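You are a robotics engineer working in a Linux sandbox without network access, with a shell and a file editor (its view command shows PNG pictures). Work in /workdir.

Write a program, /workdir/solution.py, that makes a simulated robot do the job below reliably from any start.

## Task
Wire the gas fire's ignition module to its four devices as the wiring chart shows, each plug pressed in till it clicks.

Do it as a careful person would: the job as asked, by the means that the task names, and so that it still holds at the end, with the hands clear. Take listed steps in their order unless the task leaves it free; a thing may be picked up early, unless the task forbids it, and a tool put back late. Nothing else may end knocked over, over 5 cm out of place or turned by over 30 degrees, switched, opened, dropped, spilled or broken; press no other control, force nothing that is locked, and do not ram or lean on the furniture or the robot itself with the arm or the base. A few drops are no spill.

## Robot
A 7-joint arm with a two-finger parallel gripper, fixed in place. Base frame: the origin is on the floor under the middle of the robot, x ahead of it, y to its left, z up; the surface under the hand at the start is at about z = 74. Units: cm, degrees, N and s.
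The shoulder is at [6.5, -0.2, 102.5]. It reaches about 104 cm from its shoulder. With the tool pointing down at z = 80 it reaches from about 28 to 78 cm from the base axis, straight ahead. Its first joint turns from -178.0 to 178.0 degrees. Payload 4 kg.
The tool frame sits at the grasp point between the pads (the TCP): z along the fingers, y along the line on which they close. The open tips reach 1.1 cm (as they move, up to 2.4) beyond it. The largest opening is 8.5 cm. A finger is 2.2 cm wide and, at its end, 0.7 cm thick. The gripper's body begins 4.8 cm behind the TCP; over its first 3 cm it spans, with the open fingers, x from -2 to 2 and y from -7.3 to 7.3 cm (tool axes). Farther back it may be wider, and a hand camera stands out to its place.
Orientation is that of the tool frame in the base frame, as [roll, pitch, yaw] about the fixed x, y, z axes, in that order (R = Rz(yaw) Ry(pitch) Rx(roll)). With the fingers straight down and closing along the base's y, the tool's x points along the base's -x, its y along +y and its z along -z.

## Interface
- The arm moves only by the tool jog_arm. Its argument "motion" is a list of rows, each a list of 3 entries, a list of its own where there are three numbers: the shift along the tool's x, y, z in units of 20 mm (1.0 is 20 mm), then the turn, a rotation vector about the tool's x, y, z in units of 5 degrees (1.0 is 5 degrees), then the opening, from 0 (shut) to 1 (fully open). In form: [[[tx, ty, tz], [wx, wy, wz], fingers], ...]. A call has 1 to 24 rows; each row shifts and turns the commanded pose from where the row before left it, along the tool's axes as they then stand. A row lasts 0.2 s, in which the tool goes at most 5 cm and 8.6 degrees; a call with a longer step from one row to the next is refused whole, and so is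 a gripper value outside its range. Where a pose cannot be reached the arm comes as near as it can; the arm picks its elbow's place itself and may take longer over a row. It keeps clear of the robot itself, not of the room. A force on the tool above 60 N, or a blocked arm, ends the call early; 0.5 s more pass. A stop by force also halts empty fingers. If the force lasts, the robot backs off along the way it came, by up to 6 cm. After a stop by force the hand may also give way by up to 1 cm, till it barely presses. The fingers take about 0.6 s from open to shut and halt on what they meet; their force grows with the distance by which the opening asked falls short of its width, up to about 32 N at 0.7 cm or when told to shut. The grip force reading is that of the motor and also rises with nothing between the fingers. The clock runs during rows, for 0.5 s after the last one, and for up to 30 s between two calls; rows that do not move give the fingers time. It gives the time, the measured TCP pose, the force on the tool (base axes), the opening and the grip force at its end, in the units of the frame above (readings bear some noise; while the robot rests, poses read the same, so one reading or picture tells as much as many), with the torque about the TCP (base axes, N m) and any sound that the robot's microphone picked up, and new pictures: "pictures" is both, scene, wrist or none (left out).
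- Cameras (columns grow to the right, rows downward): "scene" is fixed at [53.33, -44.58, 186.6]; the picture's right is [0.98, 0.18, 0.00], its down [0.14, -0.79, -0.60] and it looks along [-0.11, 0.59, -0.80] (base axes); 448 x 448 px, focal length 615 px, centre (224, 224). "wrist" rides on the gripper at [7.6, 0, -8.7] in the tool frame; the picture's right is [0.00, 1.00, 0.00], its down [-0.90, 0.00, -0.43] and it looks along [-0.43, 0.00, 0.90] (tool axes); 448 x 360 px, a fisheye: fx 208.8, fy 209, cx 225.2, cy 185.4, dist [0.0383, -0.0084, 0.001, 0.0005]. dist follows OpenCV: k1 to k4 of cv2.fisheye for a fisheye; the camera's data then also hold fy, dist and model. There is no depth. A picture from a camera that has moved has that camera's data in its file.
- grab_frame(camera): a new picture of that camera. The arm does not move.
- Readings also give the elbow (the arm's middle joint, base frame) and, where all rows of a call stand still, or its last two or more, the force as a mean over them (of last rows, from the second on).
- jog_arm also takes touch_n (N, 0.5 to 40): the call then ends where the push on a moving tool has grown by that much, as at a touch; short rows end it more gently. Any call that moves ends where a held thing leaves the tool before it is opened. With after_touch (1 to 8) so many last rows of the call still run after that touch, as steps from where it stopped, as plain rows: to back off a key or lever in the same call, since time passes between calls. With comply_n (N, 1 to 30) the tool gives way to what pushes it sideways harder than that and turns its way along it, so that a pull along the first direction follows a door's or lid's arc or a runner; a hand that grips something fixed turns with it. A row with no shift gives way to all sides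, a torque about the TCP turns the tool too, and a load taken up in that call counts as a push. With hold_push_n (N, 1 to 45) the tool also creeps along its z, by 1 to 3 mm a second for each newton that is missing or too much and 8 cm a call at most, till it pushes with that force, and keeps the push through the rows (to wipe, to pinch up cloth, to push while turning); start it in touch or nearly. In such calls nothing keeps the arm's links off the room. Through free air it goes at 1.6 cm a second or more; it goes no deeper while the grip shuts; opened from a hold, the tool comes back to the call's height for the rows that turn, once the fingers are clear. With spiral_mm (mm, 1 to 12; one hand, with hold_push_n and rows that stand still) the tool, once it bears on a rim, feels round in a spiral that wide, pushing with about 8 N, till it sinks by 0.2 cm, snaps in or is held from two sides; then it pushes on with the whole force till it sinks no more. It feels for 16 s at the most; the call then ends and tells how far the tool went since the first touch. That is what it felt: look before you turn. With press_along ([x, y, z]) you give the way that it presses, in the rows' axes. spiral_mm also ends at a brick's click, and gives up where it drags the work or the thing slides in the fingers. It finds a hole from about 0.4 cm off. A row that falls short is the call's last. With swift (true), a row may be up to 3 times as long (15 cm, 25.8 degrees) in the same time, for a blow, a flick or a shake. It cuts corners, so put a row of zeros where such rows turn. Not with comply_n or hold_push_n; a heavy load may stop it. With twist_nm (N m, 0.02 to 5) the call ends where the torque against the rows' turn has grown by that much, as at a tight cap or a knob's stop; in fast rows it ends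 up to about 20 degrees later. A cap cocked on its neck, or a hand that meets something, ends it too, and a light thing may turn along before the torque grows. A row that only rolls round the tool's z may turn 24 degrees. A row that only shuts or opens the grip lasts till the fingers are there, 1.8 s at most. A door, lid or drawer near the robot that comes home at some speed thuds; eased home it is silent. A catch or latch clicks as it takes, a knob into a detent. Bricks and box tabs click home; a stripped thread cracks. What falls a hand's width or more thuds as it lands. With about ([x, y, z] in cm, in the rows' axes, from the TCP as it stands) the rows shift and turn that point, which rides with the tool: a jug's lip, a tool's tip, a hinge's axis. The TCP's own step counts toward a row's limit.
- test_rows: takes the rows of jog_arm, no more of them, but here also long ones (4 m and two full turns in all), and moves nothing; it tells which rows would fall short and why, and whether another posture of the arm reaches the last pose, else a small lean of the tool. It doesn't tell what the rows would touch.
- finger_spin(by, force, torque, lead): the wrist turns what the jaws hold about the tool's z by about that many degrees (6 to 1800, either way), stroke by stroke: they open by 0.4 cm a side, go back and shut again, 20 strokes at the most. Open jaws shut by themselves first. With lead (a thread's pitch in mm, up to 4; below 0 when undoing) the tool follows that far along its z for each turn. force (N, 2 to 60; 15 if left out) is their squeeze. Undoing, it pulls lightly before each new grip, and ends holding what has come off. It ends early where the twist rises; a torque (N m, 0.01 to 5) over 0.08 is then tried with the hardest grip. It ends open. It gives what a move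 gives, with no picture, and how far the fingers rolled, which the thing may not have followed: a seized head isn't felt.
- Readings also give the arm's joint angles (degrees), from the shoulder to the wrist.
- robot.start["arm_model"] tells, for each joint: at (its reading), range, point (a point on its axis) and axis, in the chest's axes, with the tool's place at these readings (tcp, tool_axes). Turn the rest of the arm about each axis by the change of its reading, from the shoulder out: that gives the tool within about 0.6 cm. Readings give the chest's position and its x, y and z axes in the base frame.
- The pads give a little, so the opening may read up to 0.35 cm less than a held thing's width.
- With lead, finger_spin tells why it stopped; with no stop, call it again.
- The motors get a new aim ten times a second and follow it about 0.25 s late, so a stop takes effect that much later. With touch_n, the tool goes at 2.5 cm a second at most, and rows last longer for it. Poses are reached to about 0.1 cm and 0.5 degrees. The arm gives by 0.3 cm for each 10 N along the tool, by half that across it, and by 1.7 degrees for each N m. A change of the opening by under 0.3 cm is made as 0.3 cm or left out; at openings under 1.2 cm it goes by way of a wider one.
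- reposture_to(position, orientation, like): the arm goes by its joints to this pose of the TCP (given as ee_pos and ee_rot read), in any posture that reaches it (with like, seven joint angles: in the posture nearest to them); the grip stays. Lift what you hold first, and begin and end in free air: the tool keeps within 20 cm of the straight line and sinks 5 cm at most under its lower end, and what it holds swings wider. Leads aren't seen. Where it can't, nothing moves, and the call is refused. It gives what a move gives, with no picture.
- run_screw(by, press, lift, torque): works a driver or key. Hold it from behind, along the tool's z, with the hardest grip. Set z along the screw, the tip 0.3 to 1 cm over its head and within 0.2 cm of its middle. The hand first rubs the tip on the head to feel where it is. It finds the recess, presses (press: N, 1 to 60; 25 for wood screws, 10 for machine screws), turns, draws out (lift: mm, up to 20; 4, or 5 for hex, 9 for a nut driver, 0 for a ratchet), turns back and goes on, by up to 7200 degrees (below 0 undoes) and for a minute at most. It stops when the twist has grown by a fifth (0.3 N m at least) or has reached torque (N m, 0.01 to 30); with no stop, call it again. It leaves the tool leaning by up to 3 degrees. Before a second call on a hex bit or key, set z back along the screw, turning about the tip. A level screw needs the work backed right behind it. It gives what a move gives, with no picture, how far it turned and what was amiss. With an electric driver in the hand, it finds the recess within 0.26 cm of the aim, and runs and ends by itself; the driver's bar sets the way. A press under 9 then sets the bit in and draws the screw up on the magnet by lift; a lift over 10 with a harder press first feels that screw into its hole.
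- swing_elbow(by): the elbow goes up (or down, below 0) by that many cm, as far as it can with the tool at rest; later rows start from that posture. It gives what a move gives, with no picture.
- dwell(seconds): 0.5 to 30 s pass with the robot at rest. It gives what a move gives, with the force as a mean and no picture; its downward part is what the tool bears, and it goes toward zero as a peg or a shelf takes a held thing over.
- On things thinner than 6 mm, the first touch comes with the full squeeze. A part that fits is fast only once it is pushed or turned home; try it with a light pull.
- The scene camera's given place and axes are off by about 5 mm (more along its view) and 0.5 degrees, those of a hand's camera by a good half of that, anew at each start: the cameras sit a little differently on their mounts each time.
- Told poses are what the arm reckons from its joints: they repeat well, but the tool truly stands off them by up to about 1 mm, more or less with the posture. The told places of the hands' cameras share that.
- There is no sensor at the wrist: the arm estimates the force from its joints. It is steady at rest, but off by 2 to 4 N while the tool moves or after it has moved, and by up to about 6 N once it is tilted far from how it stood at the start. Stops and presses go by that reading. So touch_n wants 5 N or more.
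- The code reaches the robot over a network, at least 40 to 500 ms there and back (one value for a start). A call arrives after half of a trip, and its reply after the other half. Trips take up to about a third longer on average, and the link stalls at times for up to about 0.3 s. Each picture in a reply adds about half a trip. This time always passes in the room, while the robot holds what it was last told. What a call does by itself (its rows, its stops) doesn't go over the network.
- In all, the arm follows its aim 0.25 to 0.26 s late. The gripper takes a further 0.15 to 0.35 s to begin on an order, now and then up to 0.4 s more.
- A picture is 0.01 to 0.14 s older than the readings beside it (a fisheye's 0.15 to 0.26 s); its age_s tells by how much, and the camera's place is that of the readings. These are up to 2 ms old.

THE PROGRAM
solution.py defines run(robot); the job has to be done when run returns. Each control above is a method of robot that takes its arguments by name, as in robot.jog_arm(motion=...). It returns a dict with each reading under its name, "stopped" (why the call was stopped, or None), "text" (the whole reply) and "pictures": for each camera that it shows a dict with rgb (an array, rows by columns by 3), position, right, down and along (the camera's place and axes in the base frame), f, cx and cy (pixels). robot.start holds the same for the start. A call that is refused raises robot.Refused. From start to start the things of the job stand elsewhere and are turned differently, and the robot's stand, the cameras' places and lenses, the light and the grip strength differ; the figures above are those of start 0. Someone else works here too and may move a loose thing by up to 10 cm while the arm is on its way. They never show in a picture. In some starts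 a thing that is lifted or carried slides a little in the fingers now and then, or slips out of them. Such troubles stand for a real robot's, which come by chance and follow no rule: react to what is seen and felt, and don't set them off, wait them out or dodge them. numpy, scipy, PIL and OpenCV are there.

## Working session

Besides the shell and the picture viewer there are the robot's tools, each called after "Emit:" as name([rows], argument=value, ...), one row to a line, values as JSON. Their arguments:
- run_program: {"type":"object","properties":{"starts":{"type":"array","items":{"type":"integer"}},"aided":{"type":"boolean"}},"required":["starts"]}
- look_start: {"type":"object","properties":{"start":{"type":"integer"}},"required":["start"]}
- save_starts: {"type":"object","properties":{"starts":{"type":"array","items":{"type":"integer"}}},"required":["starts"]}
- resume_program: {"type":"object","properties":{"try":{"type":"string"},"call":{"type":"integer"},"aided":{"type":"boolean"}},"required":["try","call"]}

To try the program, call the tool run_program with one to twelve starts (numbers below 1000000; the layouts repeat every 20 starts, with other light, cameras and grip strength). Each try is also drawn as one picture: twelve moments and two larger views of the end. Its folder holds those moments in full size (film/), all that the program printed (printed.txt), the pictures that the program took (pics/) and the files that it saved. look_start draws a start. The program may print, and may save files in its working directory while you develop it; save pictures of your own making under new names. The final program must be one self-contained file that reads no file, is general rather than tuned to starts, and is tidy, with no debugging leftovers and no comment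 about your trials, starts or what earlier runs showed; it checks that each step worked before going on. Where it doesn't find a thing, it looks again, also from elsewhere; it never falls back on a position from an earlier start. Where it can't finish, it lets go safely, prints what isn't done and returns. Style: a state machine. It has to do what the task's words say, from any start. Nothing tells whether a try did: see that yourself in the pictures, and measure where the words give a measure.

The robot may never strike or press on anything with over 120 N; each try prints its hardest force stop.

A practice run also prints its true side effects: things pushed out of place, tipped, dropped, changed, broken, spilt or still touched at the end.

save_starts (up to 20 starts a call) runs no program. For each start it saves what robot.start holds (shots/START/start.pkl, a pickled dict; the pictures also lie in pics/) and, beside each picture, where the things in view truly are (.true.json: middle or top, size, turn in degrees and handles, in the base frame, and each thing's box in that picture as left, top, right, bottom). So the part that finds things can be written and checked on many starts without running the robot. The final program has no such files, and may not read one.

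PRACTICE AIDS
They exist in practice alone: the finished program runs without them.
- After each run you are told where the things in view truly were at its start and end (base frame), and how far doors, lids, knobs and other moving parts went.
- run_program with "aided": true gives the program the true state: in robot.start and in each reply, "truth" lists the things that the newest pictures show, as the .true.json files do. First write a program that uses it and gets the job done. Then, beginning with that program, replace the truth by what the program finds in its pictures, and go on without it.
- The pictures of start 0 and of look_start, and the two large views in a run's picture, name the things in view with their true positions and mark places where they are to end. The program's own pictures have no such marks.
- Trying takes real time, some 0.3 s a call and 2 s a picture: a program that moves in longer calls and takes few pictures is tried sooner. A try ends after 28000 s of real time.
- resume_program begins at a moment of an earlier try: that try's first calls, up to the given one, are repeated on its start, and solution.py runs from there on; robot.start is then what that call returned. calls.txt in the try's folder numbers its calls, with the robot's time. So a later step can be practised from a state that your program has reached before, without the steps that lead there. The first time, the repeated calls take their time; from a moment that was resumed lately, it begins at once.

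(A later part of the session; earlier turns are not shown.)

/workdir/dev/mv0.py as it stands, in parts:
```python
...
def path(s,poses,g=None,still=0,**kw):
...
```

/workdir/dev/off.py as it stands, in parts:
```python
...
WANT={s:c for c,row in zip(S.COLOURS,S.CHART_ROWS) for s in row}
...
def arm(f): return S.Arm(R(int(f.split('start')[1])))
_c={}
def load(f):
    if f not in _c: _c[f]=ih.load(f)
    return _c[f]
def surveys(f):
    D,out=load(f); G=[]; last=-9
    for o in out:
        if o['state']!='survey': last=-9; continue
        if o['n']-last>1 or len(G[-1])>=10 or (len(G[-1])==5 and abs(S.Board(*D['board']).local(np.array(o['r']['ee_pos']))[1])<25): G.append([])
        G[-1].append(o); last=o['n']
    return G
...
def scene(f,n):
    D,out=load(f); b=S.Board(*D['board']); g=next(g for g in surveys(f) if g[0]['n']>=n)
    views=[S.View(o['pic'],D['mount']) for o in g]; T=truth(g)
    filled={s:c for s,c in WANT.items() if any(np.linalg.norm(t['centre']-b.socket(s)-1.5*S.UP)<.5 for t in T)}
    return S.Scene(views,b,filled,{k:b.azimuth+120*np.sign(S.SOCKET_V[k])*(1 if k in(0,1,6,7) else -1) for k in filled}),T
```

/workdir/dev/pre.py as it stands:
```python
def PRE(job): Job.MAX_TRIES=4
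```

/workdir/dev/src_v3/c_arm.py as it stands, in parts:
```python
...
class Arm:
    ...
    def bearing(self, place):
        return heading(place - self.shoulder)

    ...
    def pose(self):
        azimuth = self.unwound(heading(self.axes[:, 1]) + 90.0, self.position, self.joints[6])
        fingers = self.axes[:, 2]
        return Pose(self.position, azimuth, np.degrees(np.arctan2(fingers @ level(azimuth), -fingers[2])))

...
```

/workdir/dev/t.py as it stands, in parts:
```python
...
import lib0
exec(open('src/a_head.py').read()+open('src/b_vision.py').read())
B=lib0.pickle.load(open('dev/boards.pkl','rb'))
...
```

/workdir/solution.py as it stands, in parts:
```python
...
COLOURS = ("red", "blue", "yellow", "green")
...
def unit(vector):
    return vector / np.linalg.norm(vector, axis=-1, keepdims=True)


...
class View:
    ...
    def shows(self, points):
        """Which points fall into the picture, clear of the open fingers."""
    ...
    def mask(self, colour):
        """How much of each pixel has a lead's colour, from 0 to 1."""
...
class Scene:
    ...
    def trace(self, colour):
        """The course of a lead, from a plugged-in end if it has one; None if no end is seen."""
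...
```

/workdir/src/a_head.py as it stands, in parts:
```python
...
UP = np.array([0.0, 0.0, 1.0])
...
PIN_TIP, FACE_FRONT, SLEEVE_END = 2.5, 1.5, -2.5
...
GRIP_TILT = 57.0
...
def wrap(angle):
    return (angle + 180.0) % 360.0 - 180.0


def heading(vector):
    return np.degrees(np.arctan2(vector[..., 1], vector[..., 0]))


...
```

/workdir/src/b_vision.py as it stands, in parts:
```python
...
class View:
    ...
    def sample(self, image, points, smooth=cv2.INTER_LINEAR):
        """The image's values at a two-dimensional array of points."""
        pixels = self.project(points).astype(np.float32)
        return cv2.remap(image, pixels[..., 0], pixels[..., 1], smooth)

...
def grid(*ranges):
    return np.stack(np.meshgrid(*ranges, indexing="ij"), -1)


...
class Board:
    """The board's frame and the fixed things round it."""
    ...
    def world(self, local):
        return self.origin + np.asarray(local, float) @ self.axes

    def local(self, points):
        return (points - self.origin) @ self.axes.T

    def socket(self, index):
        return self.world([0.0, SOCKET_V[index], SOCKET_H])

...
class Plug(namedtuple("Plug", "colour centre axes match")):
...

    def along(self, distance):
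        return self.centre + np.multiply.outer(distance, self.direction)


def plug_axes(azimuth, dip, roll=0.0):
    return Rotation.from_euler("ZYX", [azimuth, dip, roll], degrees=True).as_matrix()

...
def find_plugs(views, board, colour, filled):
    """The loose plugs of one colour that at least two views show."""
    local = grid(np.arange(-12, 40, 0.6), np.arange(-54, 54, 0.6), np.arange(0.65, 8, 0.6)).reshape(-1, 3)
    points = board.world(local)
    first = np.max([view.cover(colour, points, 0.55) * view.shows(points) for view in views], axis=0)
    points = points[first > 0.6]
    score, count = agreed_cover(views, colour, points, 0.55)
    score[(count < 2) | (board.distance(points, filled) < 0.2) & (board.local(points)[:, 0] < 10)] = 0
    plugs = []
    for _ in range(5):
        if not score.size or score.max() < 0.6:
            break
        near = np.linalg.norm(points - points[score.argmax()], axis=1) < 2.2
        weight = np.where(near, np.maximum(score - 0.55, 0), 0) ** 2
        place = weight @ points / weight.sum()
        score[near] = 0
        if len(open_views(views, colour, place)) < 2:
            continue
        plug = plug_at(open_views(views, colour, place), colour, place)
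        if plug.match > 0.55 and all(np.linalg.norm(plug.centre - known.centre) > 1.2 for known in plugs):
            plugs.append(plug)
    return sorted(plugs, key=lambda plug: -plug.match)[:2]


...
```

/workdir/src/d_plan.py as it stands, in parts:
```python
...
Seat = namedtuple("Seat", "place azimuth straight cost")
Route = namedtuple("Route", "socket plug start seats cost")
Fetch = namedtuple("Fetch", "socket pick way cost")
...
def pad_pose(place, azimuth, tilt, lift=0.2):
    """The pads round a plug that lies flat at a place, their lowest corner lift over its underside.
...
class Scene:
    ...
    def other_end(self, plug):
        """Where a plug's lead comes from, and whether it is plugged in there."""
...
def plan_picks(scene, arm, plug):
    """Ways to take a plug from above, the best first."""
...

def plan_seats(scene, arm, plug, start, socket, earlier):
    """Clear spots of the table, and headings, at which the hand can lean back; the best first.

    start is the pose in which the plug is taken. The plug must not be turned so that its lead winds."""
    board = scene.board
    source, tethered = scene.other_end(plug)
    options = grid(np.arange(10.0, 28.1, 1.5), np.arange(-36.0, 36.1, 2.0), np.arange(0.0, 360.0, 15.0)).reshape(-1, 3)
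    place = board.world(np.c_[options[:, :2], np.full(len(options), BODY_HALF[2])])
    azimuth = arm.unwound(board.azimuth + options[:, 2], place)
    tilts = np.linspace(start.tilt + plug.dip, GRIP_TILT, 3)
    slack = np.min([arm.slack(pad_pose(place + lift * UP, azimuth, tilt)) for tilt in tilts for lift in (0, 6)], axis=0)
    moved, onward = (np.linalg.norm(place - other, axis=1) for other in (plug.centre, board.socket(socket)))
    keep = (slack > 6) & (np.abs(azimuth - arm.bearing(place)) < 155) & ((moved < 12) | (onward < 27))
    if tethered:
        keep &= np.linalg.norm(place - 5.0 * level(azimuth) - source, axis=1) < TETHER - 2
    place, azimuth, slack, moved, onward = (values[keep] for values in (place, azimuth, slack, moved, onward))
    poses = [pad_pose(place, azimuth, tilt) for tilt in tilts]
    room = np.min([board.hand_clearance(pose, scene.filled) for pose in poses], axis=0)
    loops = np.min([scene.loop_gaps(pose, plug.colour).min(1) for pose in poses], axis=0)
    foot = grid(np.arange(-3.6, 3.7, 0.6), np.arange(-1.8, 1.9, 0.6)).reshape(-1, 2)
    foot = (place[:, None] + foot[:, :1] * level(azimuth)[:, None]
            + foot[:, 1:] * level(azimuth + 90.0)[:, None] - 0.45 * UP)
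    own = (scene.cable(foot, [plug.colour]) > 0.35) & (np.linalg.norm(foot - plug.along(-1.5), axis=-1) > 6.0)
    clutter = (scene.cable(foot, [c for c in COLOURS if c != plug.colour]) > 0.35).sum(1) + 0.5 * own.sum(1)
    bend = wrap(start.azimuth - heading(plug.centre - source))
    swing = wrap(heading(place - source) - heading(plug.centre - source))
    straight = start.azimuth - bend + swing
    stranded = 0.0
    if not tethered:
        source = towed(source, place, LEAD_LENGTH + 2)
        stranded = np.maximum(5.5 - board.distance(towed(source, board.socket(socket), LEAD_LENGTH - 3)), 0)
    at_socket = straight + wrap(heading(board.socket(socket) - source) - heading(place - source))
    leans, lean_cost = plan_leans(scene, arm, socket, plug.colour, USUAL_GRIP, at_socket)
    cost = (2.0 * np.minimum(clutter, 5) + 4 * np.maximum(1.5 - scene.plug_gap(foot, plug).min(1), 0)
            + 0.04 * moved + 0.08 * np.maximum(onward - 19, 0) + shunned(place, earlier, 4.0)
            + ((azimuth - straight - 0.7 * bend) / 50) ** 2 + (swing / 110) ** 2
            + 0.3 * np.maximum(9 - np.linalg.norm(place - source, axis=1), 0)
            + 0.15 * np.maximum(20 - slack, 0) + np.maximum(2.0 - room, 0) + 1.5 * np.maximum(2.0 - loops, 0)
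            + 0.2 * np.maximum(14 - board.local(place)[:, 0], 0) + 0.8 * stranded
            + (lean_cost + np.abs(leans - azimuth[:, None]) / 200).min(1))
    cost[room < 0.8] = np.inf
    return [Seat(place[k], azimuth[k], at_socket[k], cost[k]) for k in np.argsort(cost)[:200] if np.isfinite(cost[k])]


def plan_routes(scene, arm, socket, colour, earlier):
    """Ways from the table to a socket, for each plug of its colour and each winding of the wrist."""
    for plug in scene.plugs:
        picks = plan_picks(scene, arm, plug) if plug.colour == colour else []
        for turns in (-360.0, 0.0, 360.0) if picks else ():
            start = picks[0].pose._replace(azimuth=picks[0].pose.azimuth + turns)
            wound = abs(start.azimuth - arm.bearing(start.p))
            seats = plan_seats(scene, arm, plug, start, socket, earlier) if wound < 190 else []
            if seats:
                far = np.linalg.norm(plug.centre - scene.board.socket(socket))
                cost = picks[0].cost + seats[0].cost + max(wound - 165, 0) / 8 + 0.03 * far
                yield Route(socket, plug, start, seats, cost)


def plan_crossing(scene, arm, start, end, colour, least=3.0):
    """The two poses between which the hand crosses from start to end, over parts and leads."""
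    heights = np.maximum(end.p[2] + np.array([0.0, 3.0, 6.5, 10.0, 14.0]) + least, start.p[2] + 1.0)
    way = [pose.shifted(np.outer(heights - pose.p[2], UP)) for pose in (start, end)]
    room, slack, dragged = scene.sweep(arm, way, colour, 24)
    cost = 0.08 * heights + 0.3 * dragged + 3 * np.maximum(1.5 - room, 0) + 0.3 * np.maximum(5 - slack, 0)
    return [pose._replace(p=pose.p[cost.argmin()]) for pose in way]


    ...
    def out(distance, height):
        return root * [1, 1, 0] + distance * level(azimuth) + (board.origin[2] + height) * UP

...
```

View /workdir/v/a.png

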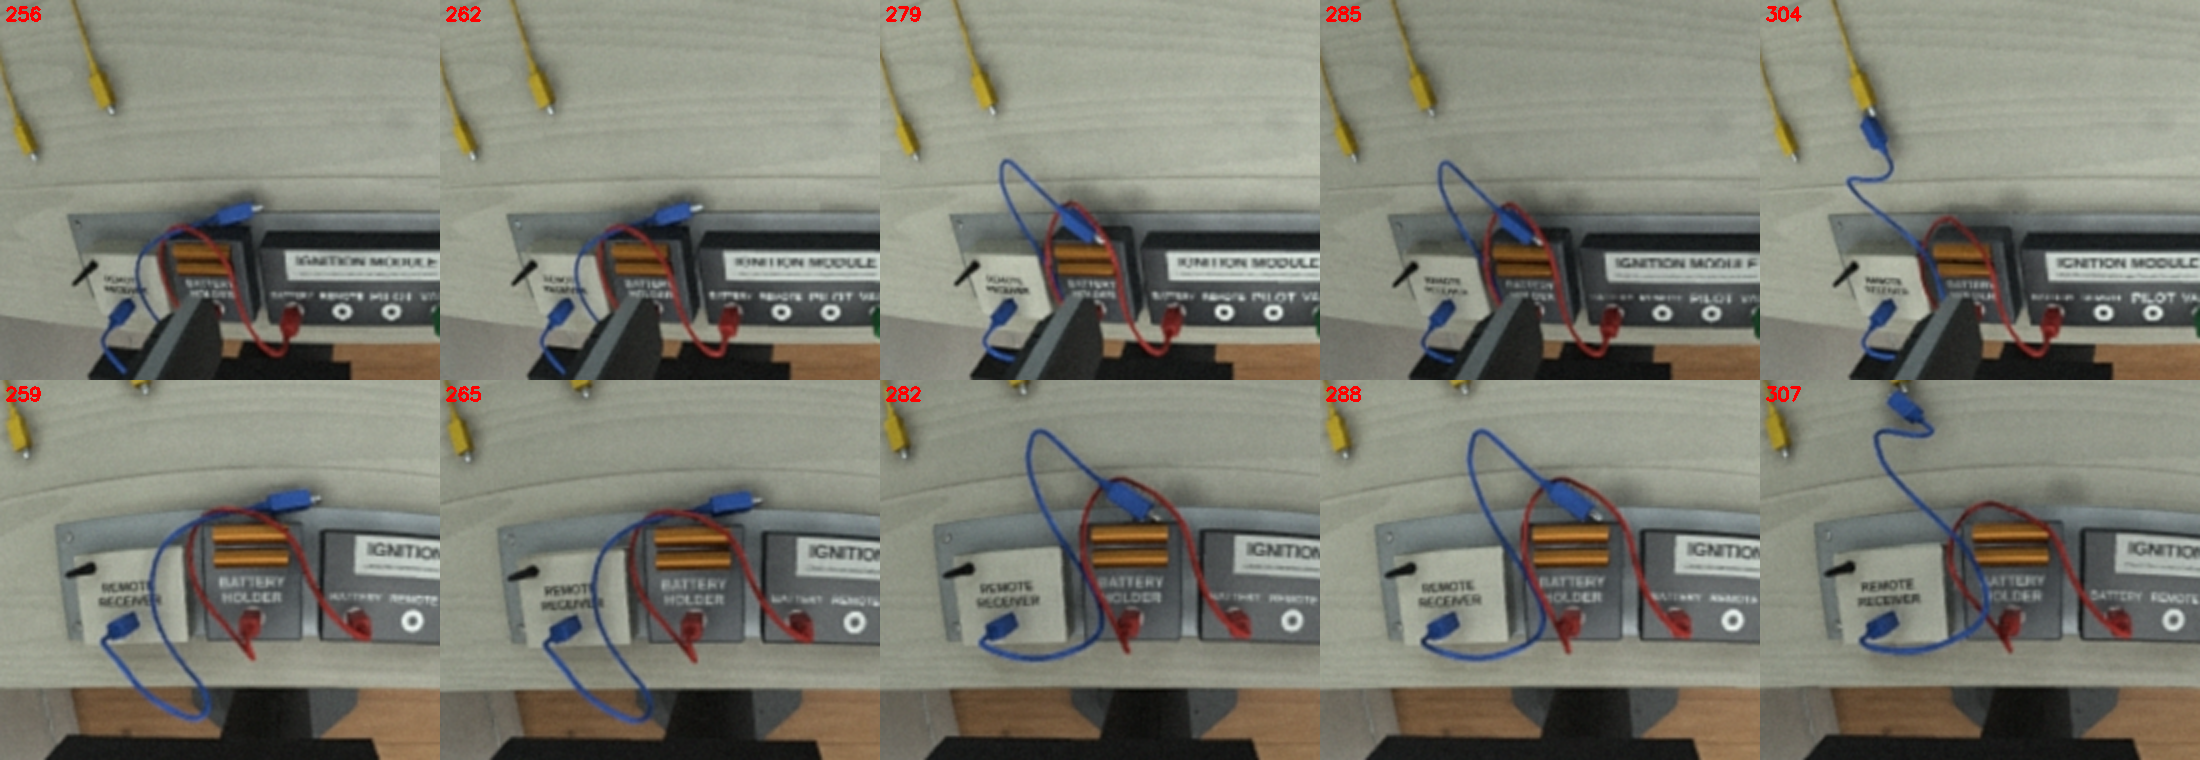

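```bash
cd /workdir && cp -r src dev/src_v4 && python3 - <<'E'
import re
p='src/b_vision.py'; s=open(p).read()
s=s.replace('''    def along(self, distance):
        return self.centre + np.multiply.outer(distance, self.direction)
''','''    def along(self, distance):
        return self.centre + np.multiply.outer(distance, self.direction)

    def reversed(self):
        return self._replace(axes=self.axes * [-1, -1, 1])
''')
s=s.replace('''        if plug.match > 0.55 and all(np.linalg.norm(plug.centre - known.centre) > 1.2 for known in plugs):
''','''        known = [other.centre for other in plugs] + [board.socket(k) + FACE_FRONT * UP for k in filled]
        if plug.match > 0.55 and all(np.linalg.norm(plug.centre - centre) > 1.2 for centre in known):
''')
open(p,'w').write(s)

p='src/d_plan.py'; s=open(p).read()
s=s.replace('''Route = namedtuple("Route", "socket plug start seats cost")''','''Route = namedtuple("Route", "socket plug start flip seats cost")''')
s=s.replace('''def plan_seats(scene, arm, plug, start, socket, earlier):
    """Clear spots of the table, and headings, at which the hand can lean back; the best first.

    start is the pose in which the plug is taken. The plug must not be turned so that its lead winds."""
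''','''def plan_seats(scene, arm, plug, start, flip, socket, earlier):
    """Clear spots of the table, and headings, at which the hand can lean back; the best first.

    start is the pose in which the plug is taken, with the hand turned by flip from its heading.
    The plug must neither be turned nor be led round its other end so that the lead winds."""
''')
s=s.replace('''    tilts = np.linspace(start.tilt + plug.dip, GRIP_TILT, 3)
''','''    tilts = np.linspace(0.0 if flip else start.tilt + plug.dip, GRIP_TILT, 3)
''')
s=s.replace('''    keep = (slack > 6) & (np.abs(azimuth - arm.bearing(place)) < 155) & ((moved < 12) | (onward < 27))
''','''    wound = azimuth - arm.bearing(place)
    keep = (slack > 6) & (np.maximum(np.abs(wound), np.abs(wound + flip)) < 155) & ((moved < 12) | (onward < 27))
''')
s=s.replace('''    poses = [pad_pose(place, azimuth, tilt) for tilt in tilts]
''','''    poses = [pad_pose(place, azimuth + flip, tilts[0]), *(pad_pose(place, azimuth, tilt) for tilt in tilts[1:])]
''')
s=s.replace('''    bend = wrap(start.azimuth - heading(plug.centre - source))
    swing = wrap(heading(place - source) - heading(plug.centre - source))
    straight = start.azimuth - bend + swing
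''','''    bend = wrap(start.azimuth - flip - heading(plug.centre - source))
    swing = wrap(heading(place - source) - heading(plug.centre - source))
    straight = start.azimuth - flip - bend + swing
''')
s=s.replace('''    at_socket = straight + wrap(heading(board.socket(socket) - source) - heading(place - source))
''','''    later_swing = wrap(heading(board.socket(socket) - source) - heading(place - source))
    at_socket = straight + later_swing
''')
s=s.replace('''            + ((azimuth - straight - 0.7 * bend) / 50) ** 2 + (swing / 110) ** 2
''','''            + ((azimuth - straight - 0.7 * bend) / 50) ** 2 + (swing / 110) ** 2
            + (np.maximum(np.abs(swing + later_swing) - (100 if tethered else 70), 0) / 35) ** 2
''')
s=s.replace('''    return [Seat(place[k], azimuth[k], at_socket[k], cost[k]) for k in np.argsort(cost)[:200] if np.isfinite(cost[k])]
''','''    return [Seat(place[k], azimuth[k] + flip, at_socket[k], cost[k])
            for k in np.argsort(cost)[:40] if np.isfinite(cost[k])]
''')
a=s.index('def plan_routes'); b=s.index('def plan_crossing')
s=s[:a]+'''def plan_routes(scene, arm, socket, colour, earlier):
    """Ways from the table to a socket, for each plug of its colour and each winding of the wrist.

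    Where the wrist cannot turn as the lead needs it, the plug is first turned with the hand reversed."""
    for plug, flip in ((plug, flip) for plug in scene.plugs if plug.colour == colour for flip in (0, -180, 180)):
        picks = plan_picks(scene, arm, plug.reversed() if flip else plug)
        for turns in (-360.0, 0.0, 360.0) if picks else ():
            start = picks[0].pose._replace(azimuth=picks[0].pose.azimuth + turns)
            wound = start.azimuth - arm.bearing(start.p)
            if abs(wound) > 180 or (flip and abs(wound - flip) < 150):
                continue
            seats = plan_seats(scene, arm, plug, start, flip, socket, earlier)
            if seats:
                far = np.linalg.norm(plug.centre - scene.board.socket(socket))
                cost = picks[0].cost + seats[0].cost + max(abs(wound) - 160, 0) / 8 + 0.03 * far + 2.0 * bool(flip)
                yield Route(socket, plug, start, flip, seats, cost)


'''+s[b:]
open(p,'w').write(s)
E
./build.sh 0 dev/pre.py
cat > dev/mks.py <<'E'
# cache scenes (without pictures reloading) of runs: mks.py 017
import sys,glob,pickle,os; sys.path.insert(0,'/workdir/dev')
import off,numpy as np; S=off.S
for d in sorted(glob.glob(f'/workdir/runs/{sys.argv[1]}_*')):
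    f=d.split('/')[-1]; out=[]
    for g in off.surveys(f):
        sc,T=off.scene(f,g[0]['n'])
        if len(sc.filled)==8: continue
        for v in sc.views: v._masks=None
        out.append((g[0]['n'],sc,T))
    os.makedirs('/workdir/cache',exist_ok=True); pickle.dump(out,open(f'/workdir/cache/{f}.pkl','wb')); off._c.clear(); print(f,len(out),flush=True)
E
cat > dev/pl.py <<'E'
import sys,glob,pickle,time; sys.path.insert(0,'/workdir/dev')
import off,numpy as np; S=off.S
np.set_printoptions(precision=0,suppress=True)
socks=[int(k) for k in sys.argv[2].split(',')]; top=int(sys.argv[3]) if len(sys.argv)>3 else 1
for p in sorted(glob.glob(f'/workdir/cache/{sys.argv[1]}*.pkl')):
    f=p.split('/')[-1][:-4]; arm=off.arm(f); seen=set()
    for n,sc,T in pickle.load(open(p,'rb')):
        k=next(k for k in S.SOCKET_ORDER if k not in sc.filled); b=sc.board
        if k not in socks or k in seen: continue
        seen.add(k); t=time.time()
        R=sorted(S.plan_routes(sc,arm,k,off.WANT[k],[]),key=lambda r:r.cost)
        for r in R[:top]:
            s=r.seats[0]; src,_=sc.other_end(r.plug); H=lambda x:S.heading(x-src)-b.azimuth
            print(f[4:],'s%d'%k,'plug',b.local(r.plug.centre)[:2],'az %4.0f'%(r.start.azimuth-r.flip-b.azimuth),'flip %4d'%r.flip,'src',b.local(src)[:2],'seat',b.local(s.place)[:2],'az %4.0f straight %4.0f'%(s.azimuth-r.flip-b.azimuth,s.straight-b.azimuth),'swing %4.0f %4.0f'%(S.wrap(H(s.place)-H(r.plug.centre)),S.wrap(H(b.socket(k))-H(s.place))),'cost %.1f'%r.cost,'(%.0fs)'%(time.time()-t))
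E
time python3 dev/mks.py 017
```

```text
017_start0 9
017_start10 8
017_start11 8
017_start12 8
017_start14 8
017_start2 8
017_start3 8
017_start5 10
017_start6 14
017_start7 13
Still running in the background as job /tmp/bash_jobs.1000/09af3488c3e1 (pid 4862).
```

```bash
cd /workdir; cat /tmp/bash_jobs.1000/09af3488c3e1/stdout | tail -3; ls cache; grep -c flip src/d_plan.py; ls /tmp/bash_jobs.1000/09af3488c3e1
```

```text
017_start7 13
017_start8 11
017_start9 9
017_start0.pkl
017_start10.pkl
017_start11.pkl
017_start12.pkl
017_start14.pkl
017_start2.pkl
017_start3.pkl
017_start5.pkl
017_start6.pkl
017_start7.pkl
017_start8.pkl
017_start9.pkl
15
pid
rc
stderr
stdout
waiter
```

```bash
cd /workdir && (timeout 550 python3 dev/pl.py 017 0,7 1 > /tmp/a.txt &  timeout 550 python3 dev/pl.py 017 6,1 1 > /tmp/b.txt; wait); cat /tmp/a.txt /tmp/b.txt
```

```text
start0 s0 plug [13. 14.] az  196 flip -180 src [16.  3.] seat [16. 14.] az  120 straight  130 swing  -13   38 cost 3.5 (8s)
start0 s7 plug [12. 25.] az -180 flip  180 src [12. 36.] seat [ 16. -30.] az -120 straight -117 swing    3  -15 cost 7.1 (8s)
start10 s0 plug [15.  9.] az  174 flip    0 src [14. -2.] seat [16. 10.] az  120 straight  120 swing   -3   40 cost 2.0 (9s)
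start10 s7 plug [16. 26.] az -149 flip    0 src [10. 36.] seat [ 16. -32.] az -120 straight -117 swing  -28  -15 cost 7.1 (9s)
start11 s0 plug [17. 13.] az  185 flip    0 src [17.  2.] seat [16. 14.] az  120 straight  130 swing    6   34 cost 3.0 (8s)
start11 s7 plug [29. 18.] az -166 flip  180 src [26. 29.] seat [ 16. -12.] az -120 straight -119 swing  -28  -13 cost 6.8 (7s)
start12 s0 plug [13.  5.] az  182 flip -180 src [14. -6.] seat [15. 10.] az  120 straight  116 swing   -6   28 cost 3.3 (9s)
start12 s7 plug [14. 28.] az -173 flip  180 src [12. 39.] seat [ 16. -30.] az -120 straight -117 swing   -5  -14 cost 7.4 (8s)
start14 s0 plug [20. 14.] az  187 flip -180 src [21.  3.] seat [22. 16.] az   90 straight  137 swing  -12   51 cost 4.7 (8s)
start14 s7 plug [21. 24.] az -151 flip    0 src [15. 33.] seat [ 14. -26.] az -105 straight -115 swing  -31  -15 cost 5.2 (7s)
start2 s0 plug [21. 14.] az  179 flip    0 src [20.  3.] seat [24. 14.] az  105 straight  136 swing  -14   64 cost 3.6 (8s)
start2 s7 plug [16. 21.] az -202 flip  180 src [20. 31.] seat [ 16. -20.] az -120 straight -117 swing   18  -16 cost 6.6 (8s)
start3 s0 plug [14. 11.] az  189 flip -180 src [15. -0.] seat [18. 12.] az  105 straight  123 swing  -18   45 cost 6.4 (8s)
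start3 s7 plug [12. 23.] az -199 flip  180 src [16. 33.] seat [ 16. -26.] az -120 straight -117 swing   19  -16 cost 7.1 (8s)
start5 s0 plug [22. 14.] az   59 flip    0 src [-3.  6.] seat [18. 18.] az   75 straight   80 swing   13   50 cost 5.0 (3s)
start5 s7 plug [25. 17.] az -180 flip  180 src [25. 28.] seat [ 16. -12.] az -120 straight -117 swing  -12  -14 cost 5.5 (8s)
start6 s0 plug [18.  3.] az  -99 flip    0 src [ 8. 11.] seat [17.  6.] az  -75 straight  123 swing   13  150 cost 13.5 (4s)
start7 s0 plug [17. 13.] az  163 flip    0 src [13.  3.] seat [16. 14.] az  120 straight  125 swing    4   49 cost 4.5 (8s)
start8 s0 plug [12.  4.] az -114 flip    0 src [ 8. 11.] seat [16.  4.] az  -90 straight  125 swing   20  165 cost 16.6 (3s)
start8 s7 plug [22. 18.] az -165 flip    0 src [19. 29.] seat [ 14. -20.] az -105 straight -115 swing  -19  -15 cost 4.9 (6s)
start9 s0 plug [16. 16.] az  166 flip    0 src [15.  7.] seat [16. 30.] az  120 straight  133 swing    3   46 cost 2.0 (8s)
start9 s7 plug [21. 11.] az -171 flip  180 src [18. 23.] seat [ 16. -22.] az -120 straight -116 swing  -15  -19 cost 5.1 (9s)
start0 s6 plug [ 16. -20.] az -175 flip    0 src [ 17. -31.] seat [ 12. -20.] az -135 straight -226 swing   21   18 cost 4.4 (8s)
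start0 s1 plug [16.  8.] az  180 flip -180 src [16. -3.] seat [20. 10.] az  105 straight  134 swing  -18   62 cost 3.4 (10s)
start10 s6 plug [ 21. -28.] az -213 flip  180 src [ 27. -19.] seat [ 23. -30.] az -105 straight -191 swing   14  -82 cost 6.1 (10s)
start10 s1 plug [22. -4.] az  146 flip    0 src [ 16. -13.] seat [22.  2.] az  105 straight  120 swing   12   52 cost 2.1 (11s)
start11 s6 plug [ 19. -11.] az -149 flip    0 src [ 25. -21.] seat [ 16. -18.] az -120 straight -197 swing   41    2 cost 2.3 (8s)
start11 s1 plug [14.  8.] az  199 flip -180 src [19. -3.] seat [16. 20.] az  120 straight  140 swing  -16   42 cost 3.6 (9s)
start12 s6 plug [  6. -36.] az -228 flip    0 src [ 13. -27.] seat [ 14. -36.] az -120 straight -226 swing   47 -146 cost 6.7 (9s)
start12 s1 plug [22. -1.] az  179 flip -180 src [ 21. -12.] seat [24.  2.] az  105 straight  130 swing   -7   49 cost 4.6 (11s)
start14 s6 plug [ 21. -21.] az -156 flip    0 src [ 25. -31.] seat [ 13. -18.] az -120 straight -215 swing   20   12 cost 4.2 (2s)
start14 s1 plug [19. -1.] az  157 flip    0 src [ 14. -11.] seat [14. 20.] az  105 straight  120 swing   23   30 cost 4.2 (9s)
start2 s6 plug [ 18. -22.] az -192 flip    0 src [ 20. -11.] seat [ 22. -20.] az -105 straight -172 swing   24  -95 cost 2.4 (10s)
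start2 s1 plug [15. -5.] az  180 flip -180 src [ 15. -16.] seat [16. 10.] az  120 straight  118 swing   -1   29 cost 4.1 (10s)
start3 s6 plug [ 25. -10.] az -156 flip    0 src [ 30. -20.] seat [ 15. -16.] az -120 straight -193 swing   49    3 cost 3.4 (7s)
start3 s1 plug [24. -2.] az  151 flip -180 src [ 18. -11.] seat [25. -2.] az   75 straight  126 swing   -6   72 cost 5.6 (11s)
start5 s6 plug [ 12. -35.] az -214 flip    0 src [ 18. -26.] seat [ 16. -36.] az -120 straight -215 swing   21 -113 cost 4.3 (9s)
start5 s1 plug [16. -5.] az  202 flip -180 src [ 20. -15.] seat [16.  8.] az  120 straight  125 swing  -12   25 cost 4.5 (9s)
start6 s6 plug [ 17. -23.] az -173 flip    0 src [ 18. -34.] seat [ 12. -20.] az -135 straight -228 swing   19   16 cost 4.4 (8s)
start6 s1 plug [17.  8.] az  203 flip -180 src [21. -2.] seat [25.  6.] az   90 straight  143 swing  -47   78 cost 5.2 (8s)
start7 s6 plug [ 14. -32.] az -181 flip    0 src [ 14. -21.] seat [ 16. -30.] az -120 straight -207 swing   14 -126 cost 4.4 (7s)
start7 s1 plug [19. -1.] az  171 flip -180 src [ 18. -12.] seat [25.  4.] az   90 straight  125 swing  -16   60 cost 5.6 (11s)
start8 s6 plug [ 22. -11.] az -144 flip    0 src [ 28. -20.] seat [ 14. -18.] az -105 straight -193 swing   45   -4 cost 2.7 (2s)
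start8 s1 plug [14.  8.] az  208 flip -180 src [20. -1.] seat [15. 22.] az  105 straight  144 swing  -21   41 cost 4.5 (7s)
start9 s6 plug [ 11. -34.] az -212 flip  180 src [ 16. -23.] seat [ 16. -32.] az -120 straight -212 swing   24 -124 cost 5.7 (8s)
start9 s1 plug [21. -2.] az  167 flip    0 src [ 19. -13.] seat [21.  4.] az  105 straight  125 swing    7   42 cost 3.4 (10s)
```

```bash
cd /workdir && cat > dev/disp.py <<'E'
import sys,glob,pickle,re; sys.path.insert(0,'/workdir/dev')
import off,numpy as np; S=off.S
for d in sorted(glob.glob(f'/workdir/runs/{sys.argv[1]}_*')):
    D=pickle.load(open(d+'/log.pkl','rb')); b=S.Board(*D['board']); print(d.split('/')[-1])
    prev=None; k=0; acc={}
    for i,(n,name,st,kw,r,p) in enumerate(D['log']):
        if st=='survey' and 'wrist' in p:
            for t in r.get('truth',[]):
                if 'plug' in t['name']: acc[(t['name'][0],*b.local(np.array(t['centre']))[:2].round().astype(int).tolist())]=1
        elif acc and st not in('survey','choose'):
            cur={c:sorted(x[1:] for x in acc if x[0]==c) for c in 'grby'}; acc={}
            print('  ',n,' '.join(f"{c}{str(cur[c]).replace(' ','')}" for c in cur if prev is None or cur[c]!=prev[c])); prev=cur; k+=1
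            if k>4: break
E
python3 dev/disp.py 017
```

```text
017_start0
   14 g[(16,-20),(17,-31)] r[(16,-3),(16,8)] b[(14,14),(16,3)] y[(12,25),(12,36)]
   50 g[(0,-13),(13,-19)]
   89 g[(0,-13),(0,-6)]
   130 r[(0,14),(14,-4)]
   169 r[(0,6),(0,14)]
017_start10
   15 g[(21,-28),(27,-19)] r[(16,-13),(22,-4)] b[(14,-2),(15,9)] y[(10,36),(16,26)]
   56 g[(0,-14),(25,-19)]
   90 g[(0,-14),(0,-6)]
   130 r[(0,13),(13,-12)]
   168 r[(0,6),(0,13)]
017_start11
   14 g[(19,-11),(25,-21)] r[(14,8),(19,-2)] b[(17,2),(17,13)] y[(26,29),(29,18)]
   48 g[(0,-13),(15,-13)]
   81 g[(0,-13),(0,-6)]
   134 r[(0,14),(13,7)]
   171 r[(0,6),(0,14)]
017_start12
   15 g[(6,-36),(13,-27)] r[(21,-12),(22,-1)] b[(13,5),(14,-6)] y[(12,39),(13,28)]
   51 g[(0,-13),(11,-25)]
   88 g[(0,-13),(0,-6)]
   128 r[(0,14),(20,-1)]
   164 r[(0,6),(0,14)]
017_start14
   14 g[(21,-21),(25,-31)] r[(14,-11),(19,-1)] b[(20,14),(21,3)] y[(15,33),(21,24)]
   49 g[(0,-14),(23,-28)]
   83 g[(0,-14),(0,-6)]
   117 r[(0,14),(14,-10)]
   152 r[(0,6),(0,14)]
017_start2
   15 g[(18,-21),(20,-11)] r[(15,-16),(15,-5)] b[(21,3),(21,14)] y[(16,21),(20,31)]
   53 g[(0,-13),(16,-10)]
   91 g[(0,-13),(0,-6)]
   140 r[(0,14),(14,-6)] b[(20,3),(21,14)]
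   193 r[(0,6),(0,14)]
017_start3
   15 g[(25,-10),(29,-20)] r[(18,-11),(24,-2)] b[(13,10),(15,0)] y[(12,23),(16,33)]
   88 g[(0,-14),(26,-23)]
   121 g[(0,-13),(0,-6)]
   155 r[(0,14),(13,-13)]
   194 r[(0,6),(0,14)] b[(14,11),(15,0)]
017_start5
   16 g[(12,-35),(18,-26)] r[(16,-5),(20,-15)] b[(18,1),(22,11)] y[(25,17),(25,28)]
   71 g[(0,-13),(14,-24)]
   109 g[(0,-13),(0,-6)]
   146 r[(0,14),(19,-5)] b[(13,2),(22,11)]
   186 r[(0,6),(0,14)] b[(-3,6),(22,14)]
017_start6
   15 g[(17,-23),(18,-34)] r[(17,8),(21,-2)] b[(18,2),(18,13)] y[(16,33),(19,22)]
   49 g[(0,-13),(14,-22)]
   88 g[(0,-13),(0,-6)]
   132 r[(0,14),(19,8)] b[(13,13),(19,2)]
   206 r[(0,6),(0,14)] b[(7,11),(18,2)]
017_start7
   15 g[(14,-32),(14,-21)] r[(18,-12),(19,-1)] b[(13,3),(17,13)] y[(18,21),(23,31)]
   51 g[(0,-13),(12,-19)]
   88 g[(0,-13),(0,-6)]
   146 r[(0,14),(15,0)]
   181 r[(0,6),(0,14)]
017_start8
   14 g[(21,-11),(28,-20)] r[(14,8),(20,-1)] b[(12,4),(13,15)] y[(19,29),(22,18)]
   51 g[(0,-14),(23,-22)]
   84 g[(0,-14),(0,-6)]
   148 r[(0,13),(16,8)] b[(10,14),(12,4)]
   183 r[(0,6),(0,13)] b[(8,11),(12,4)]
017_start9
   14 g[(11,-33),(16,-23)] r[(18,-13),(21,-2)] b[(13,6),(16,16)] y[(18,23),(21,11)]
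   57 g[(0,-14),(13,-22)]
   97 g[(0,-14),(0,-6)]
   161 r[(18,-13),(21,3)] b[(15,6),(16,16)]
   197 r[(0,14),(17,-10)]
```

```bash
cd /workdir && python3 - <<'E'
import sys,pickle; sys.path.insert(0,'/workdir/dev')
import off,cv2,numpy as np; S=off.S
rows=[]
for k in (5,6,8,0):
    L=pickle.load(open(f'cache/017_start{k}.pkl','rb')); ims=[]
    for n,sc,T in L[2:5]:
        b=sc.board; v=min(sc.views,key=lambda v:np.linalg.norm(b.local(v.position)[:2]-[21,0]))
        pts=b.world(S.grid(np.arange(36,-6,-.1),np.arange(30,-26,-.1),[.3])[:,:,0])
        im=v.sample(v.rgb,pts,cv2.INTER_CUBIC)[...,::-1].copy(); cv2.putText(im,f'{k} #{n}',(5,20),0,.6,(0,0,255),2); ims.append(im)
    rows.append(np.hstack(ims))
cv2.imwrite('v/a.png',np.vstack(rows))
E
```

```text
(no output)
```

View /workdir/v/a.png

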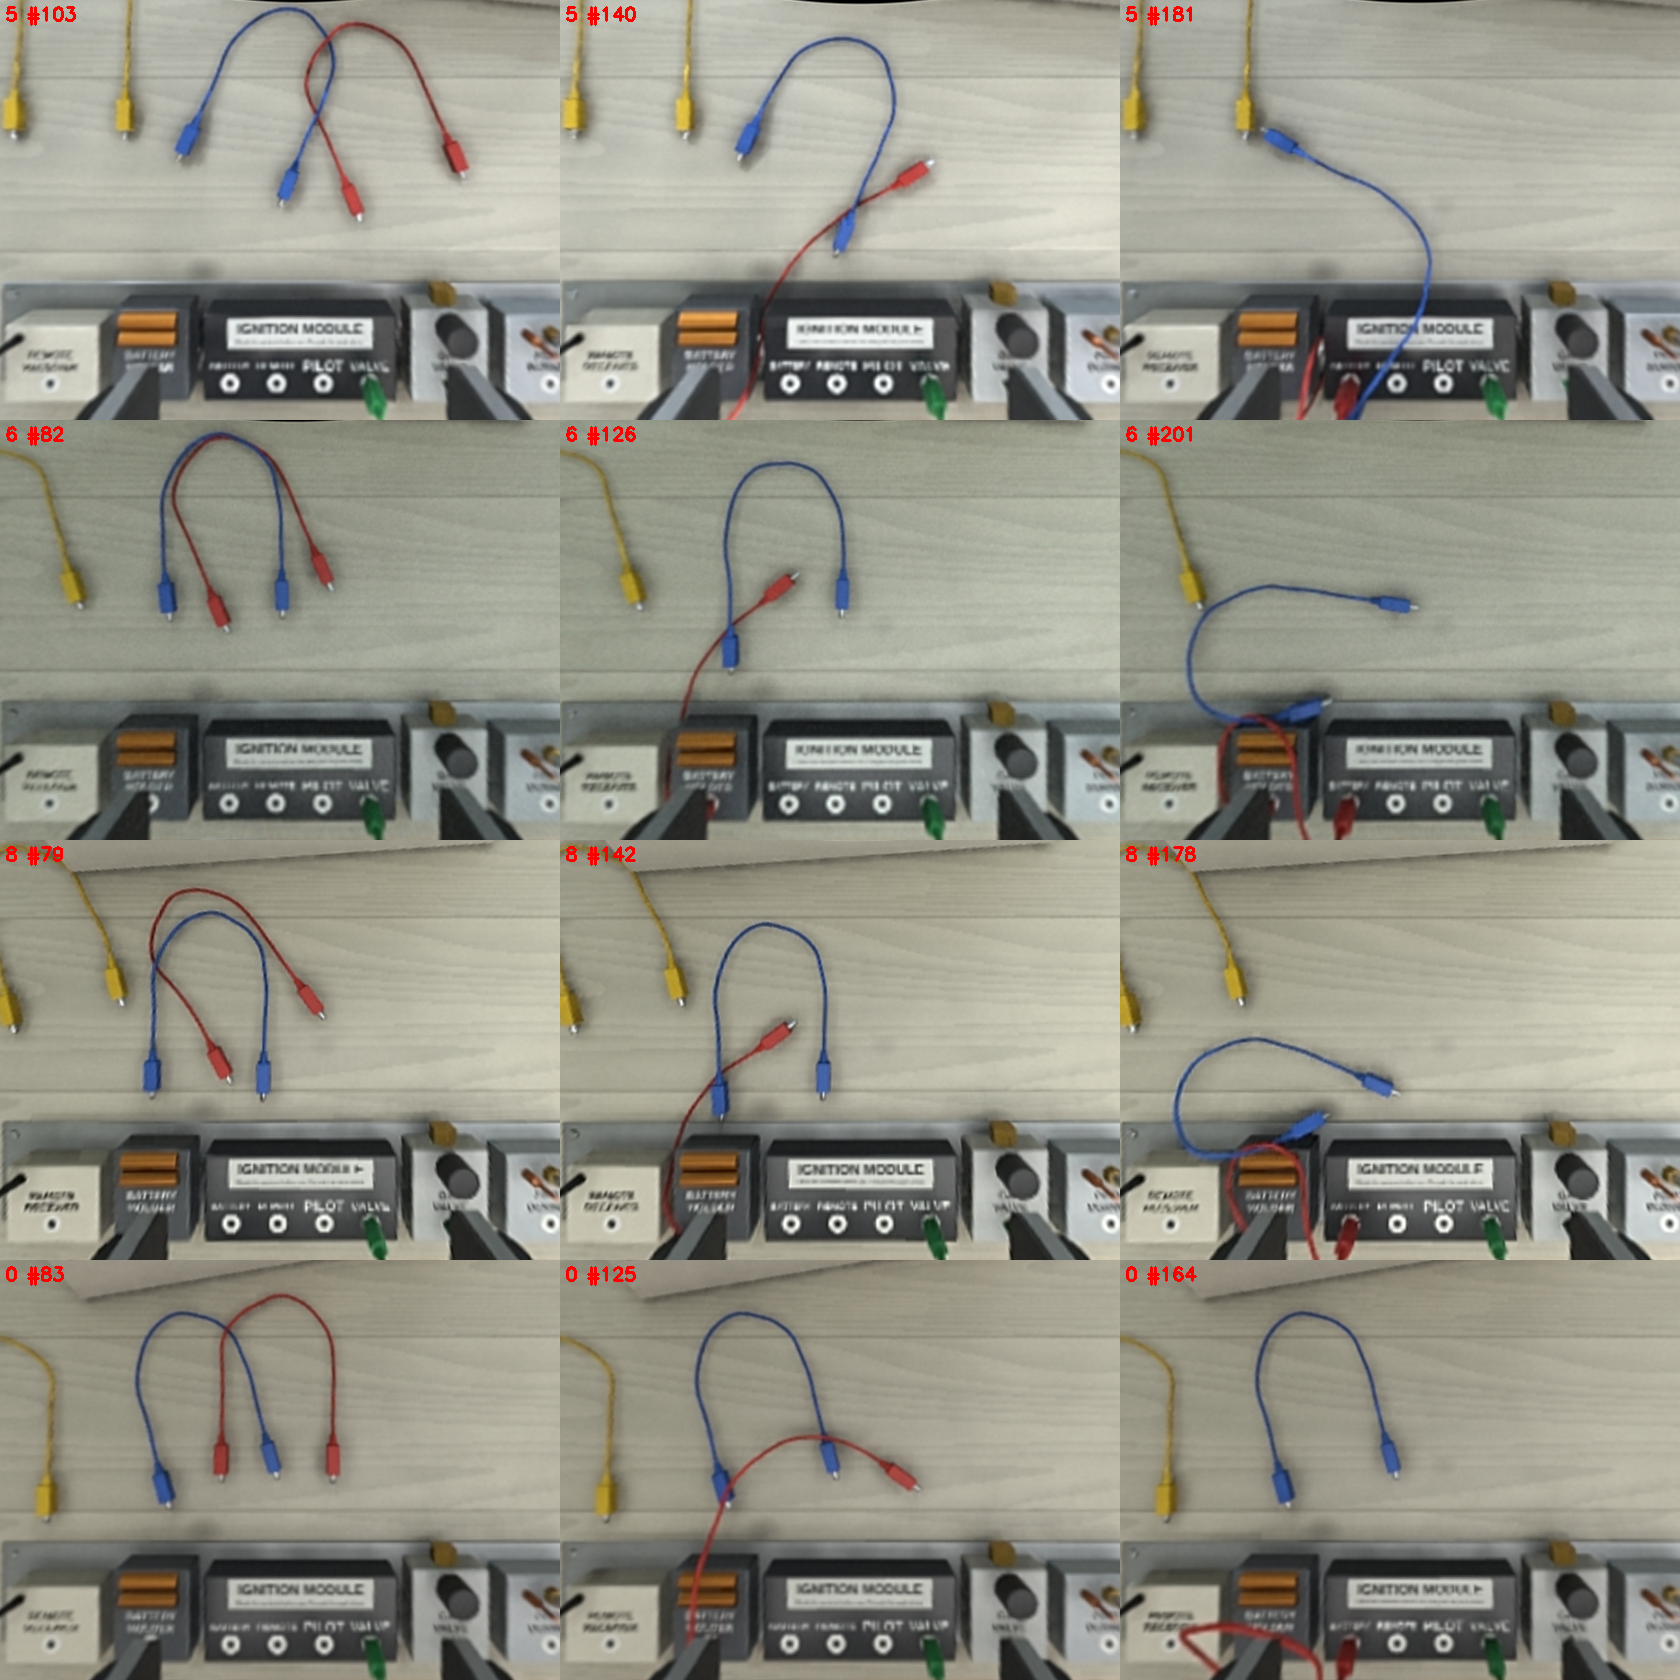

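```bash
cd /workdir && cat > dev/cr.py <<'E'
import sys,glob,pickle,time; sys.path.insert(0,'/workdir/dev')
import off,cv2,numpy as np; S=off.S
from solution import *
def unbroken(views,colour,place,direction):
    side=unit(np.cross(UP,direction))
    pts=place+grid(np.arange(-1.2,1.21,.1),np.arange(-.6,.61,.1))@np.array([direction,side])
    return np.array([v.sample(v.mask(colour),pts).max(1).min() for v in views if v.shows(place)])
ims=[]
for p in sorted(glob.glob(f'/workdir/cache/{sys.argv[1]}*.pkl')):
    f=p.split('/')[-1][:-4]
    for n,sc,T in pickle.load(open(p,'rb')):
        b=sc.board
        for colour,under in sc.wired.items():
            if list(sc.filled.values()).count(colour)!=1: continue
            for other in COLOURS:
                if other in sc.filled.values(): continue
                if not any(np.linalg.norm(under[:,:2]-q.centre[:2],axis=1).min()<20 for q in sc.plugs if q.colour==other): continue
                c=sc.trace(other)
                ends=[min((q for q in sc.plugs if q.colour==other),key=lambda q:np.linalg.norm(q.centre-e)) for e in (c[0],c[-1])]
                c=np.vstack([ends[0].along(np.array([1.5,.5,-.5,-1.5])),c,ends[1].along(np.array([-1.5,-.5,.5,1.5]))])
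                a,d=c[:-1,None],np.diff(c,axis=0)[:,None]; e,g=under[:-1],np.diff(under,axis=0)
                cr=lambda x,y:x[...,0]*y[...,1]-x[...,1]*y[...,0]
                s,t=cr(e-a,g)/(cr(d,g)+1e-9),cr(e-a,d)/(cr(d,g)+1e-9)
                for i,j in np.argwhere((s>=0)&(s<1)&(t>=0)&(t<1)):
                    X=c[i]+s[i,j]*d[i,0]; Y=under[j]+t[i,j]*g[j]
                    A,B=unbroken(sc.views,other,X,unit(d[i,0])),unbroken(sc.views,colour,Y,unit(g[j]))
                    print(len(ims),f,n,colour,other,'i',i,'j',j,b.local(X).round(1),'dz %.1f'%(X[2]-Y[2]),A.round(1),B.round(1),'%.2f'%(A.mean()-B.mean()))
                    v=min(sc.views,key=lambda v:np.linalg.norm(v.position-X)+99*(not v.shows(X)))
                    pts=X+grid(np.arange(4,-4,-.03),np.arange(4,-4,-.03),[0.])[:,:,0]@b.axes
                    im=v.sample(v.rgb,pts,cv2.INTER_CUBIC)[...,::-1].copy(); cv2.putText(im,str(len(ims)),(5,20),0,.6,(0,0,255),2); ims.append(im)
while len(ims)%7: ims.append(ims[0]*0)
cv2.imwrite('v/a.png',np.vstack([np.hstack(ims[k:k+7]) for k in range(0,len(ims),7)]))
E
timeout 550 python3 dev/cr.py 017
```

```text
0 017_start0 125 red blue i 3 j 27 [18.3  3.5  0.6] dz -0.6 [0. 0. 0. 0. 0.] [0.5 0.5 0.2 0.3 0.6] -0.42
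1 017_start12 122 red blue i 37 j 27 [15.2  5.   0.4] dz -1.0 [0. 0. 0. 0. 0.] [0.5 0.6 0.2 0.4 0.9] -0.52
2 017_start5 140 red blue i 36 j 28 [15.1  0.5  0.8] dz 0.6 [0.1 0.6 0.2 0.7 0.6] [0. 0. 0. 0. 0.] 0.43
3 017_start6 126 red blue i 3 j 29 [15.1 12.8  0.6] dz 0.5 [0.7 0.6 0.3 0.6 0.9] [0. 0. 0. 0. 0.] 0.61
4 017_start8 142 red blue i 3 j 28 [12.7 14.   0.8] dz 0.7 [0.9 0.7 0.6 0.8 0.9] [0. 0. 0. 0. 0.] 0.79
```

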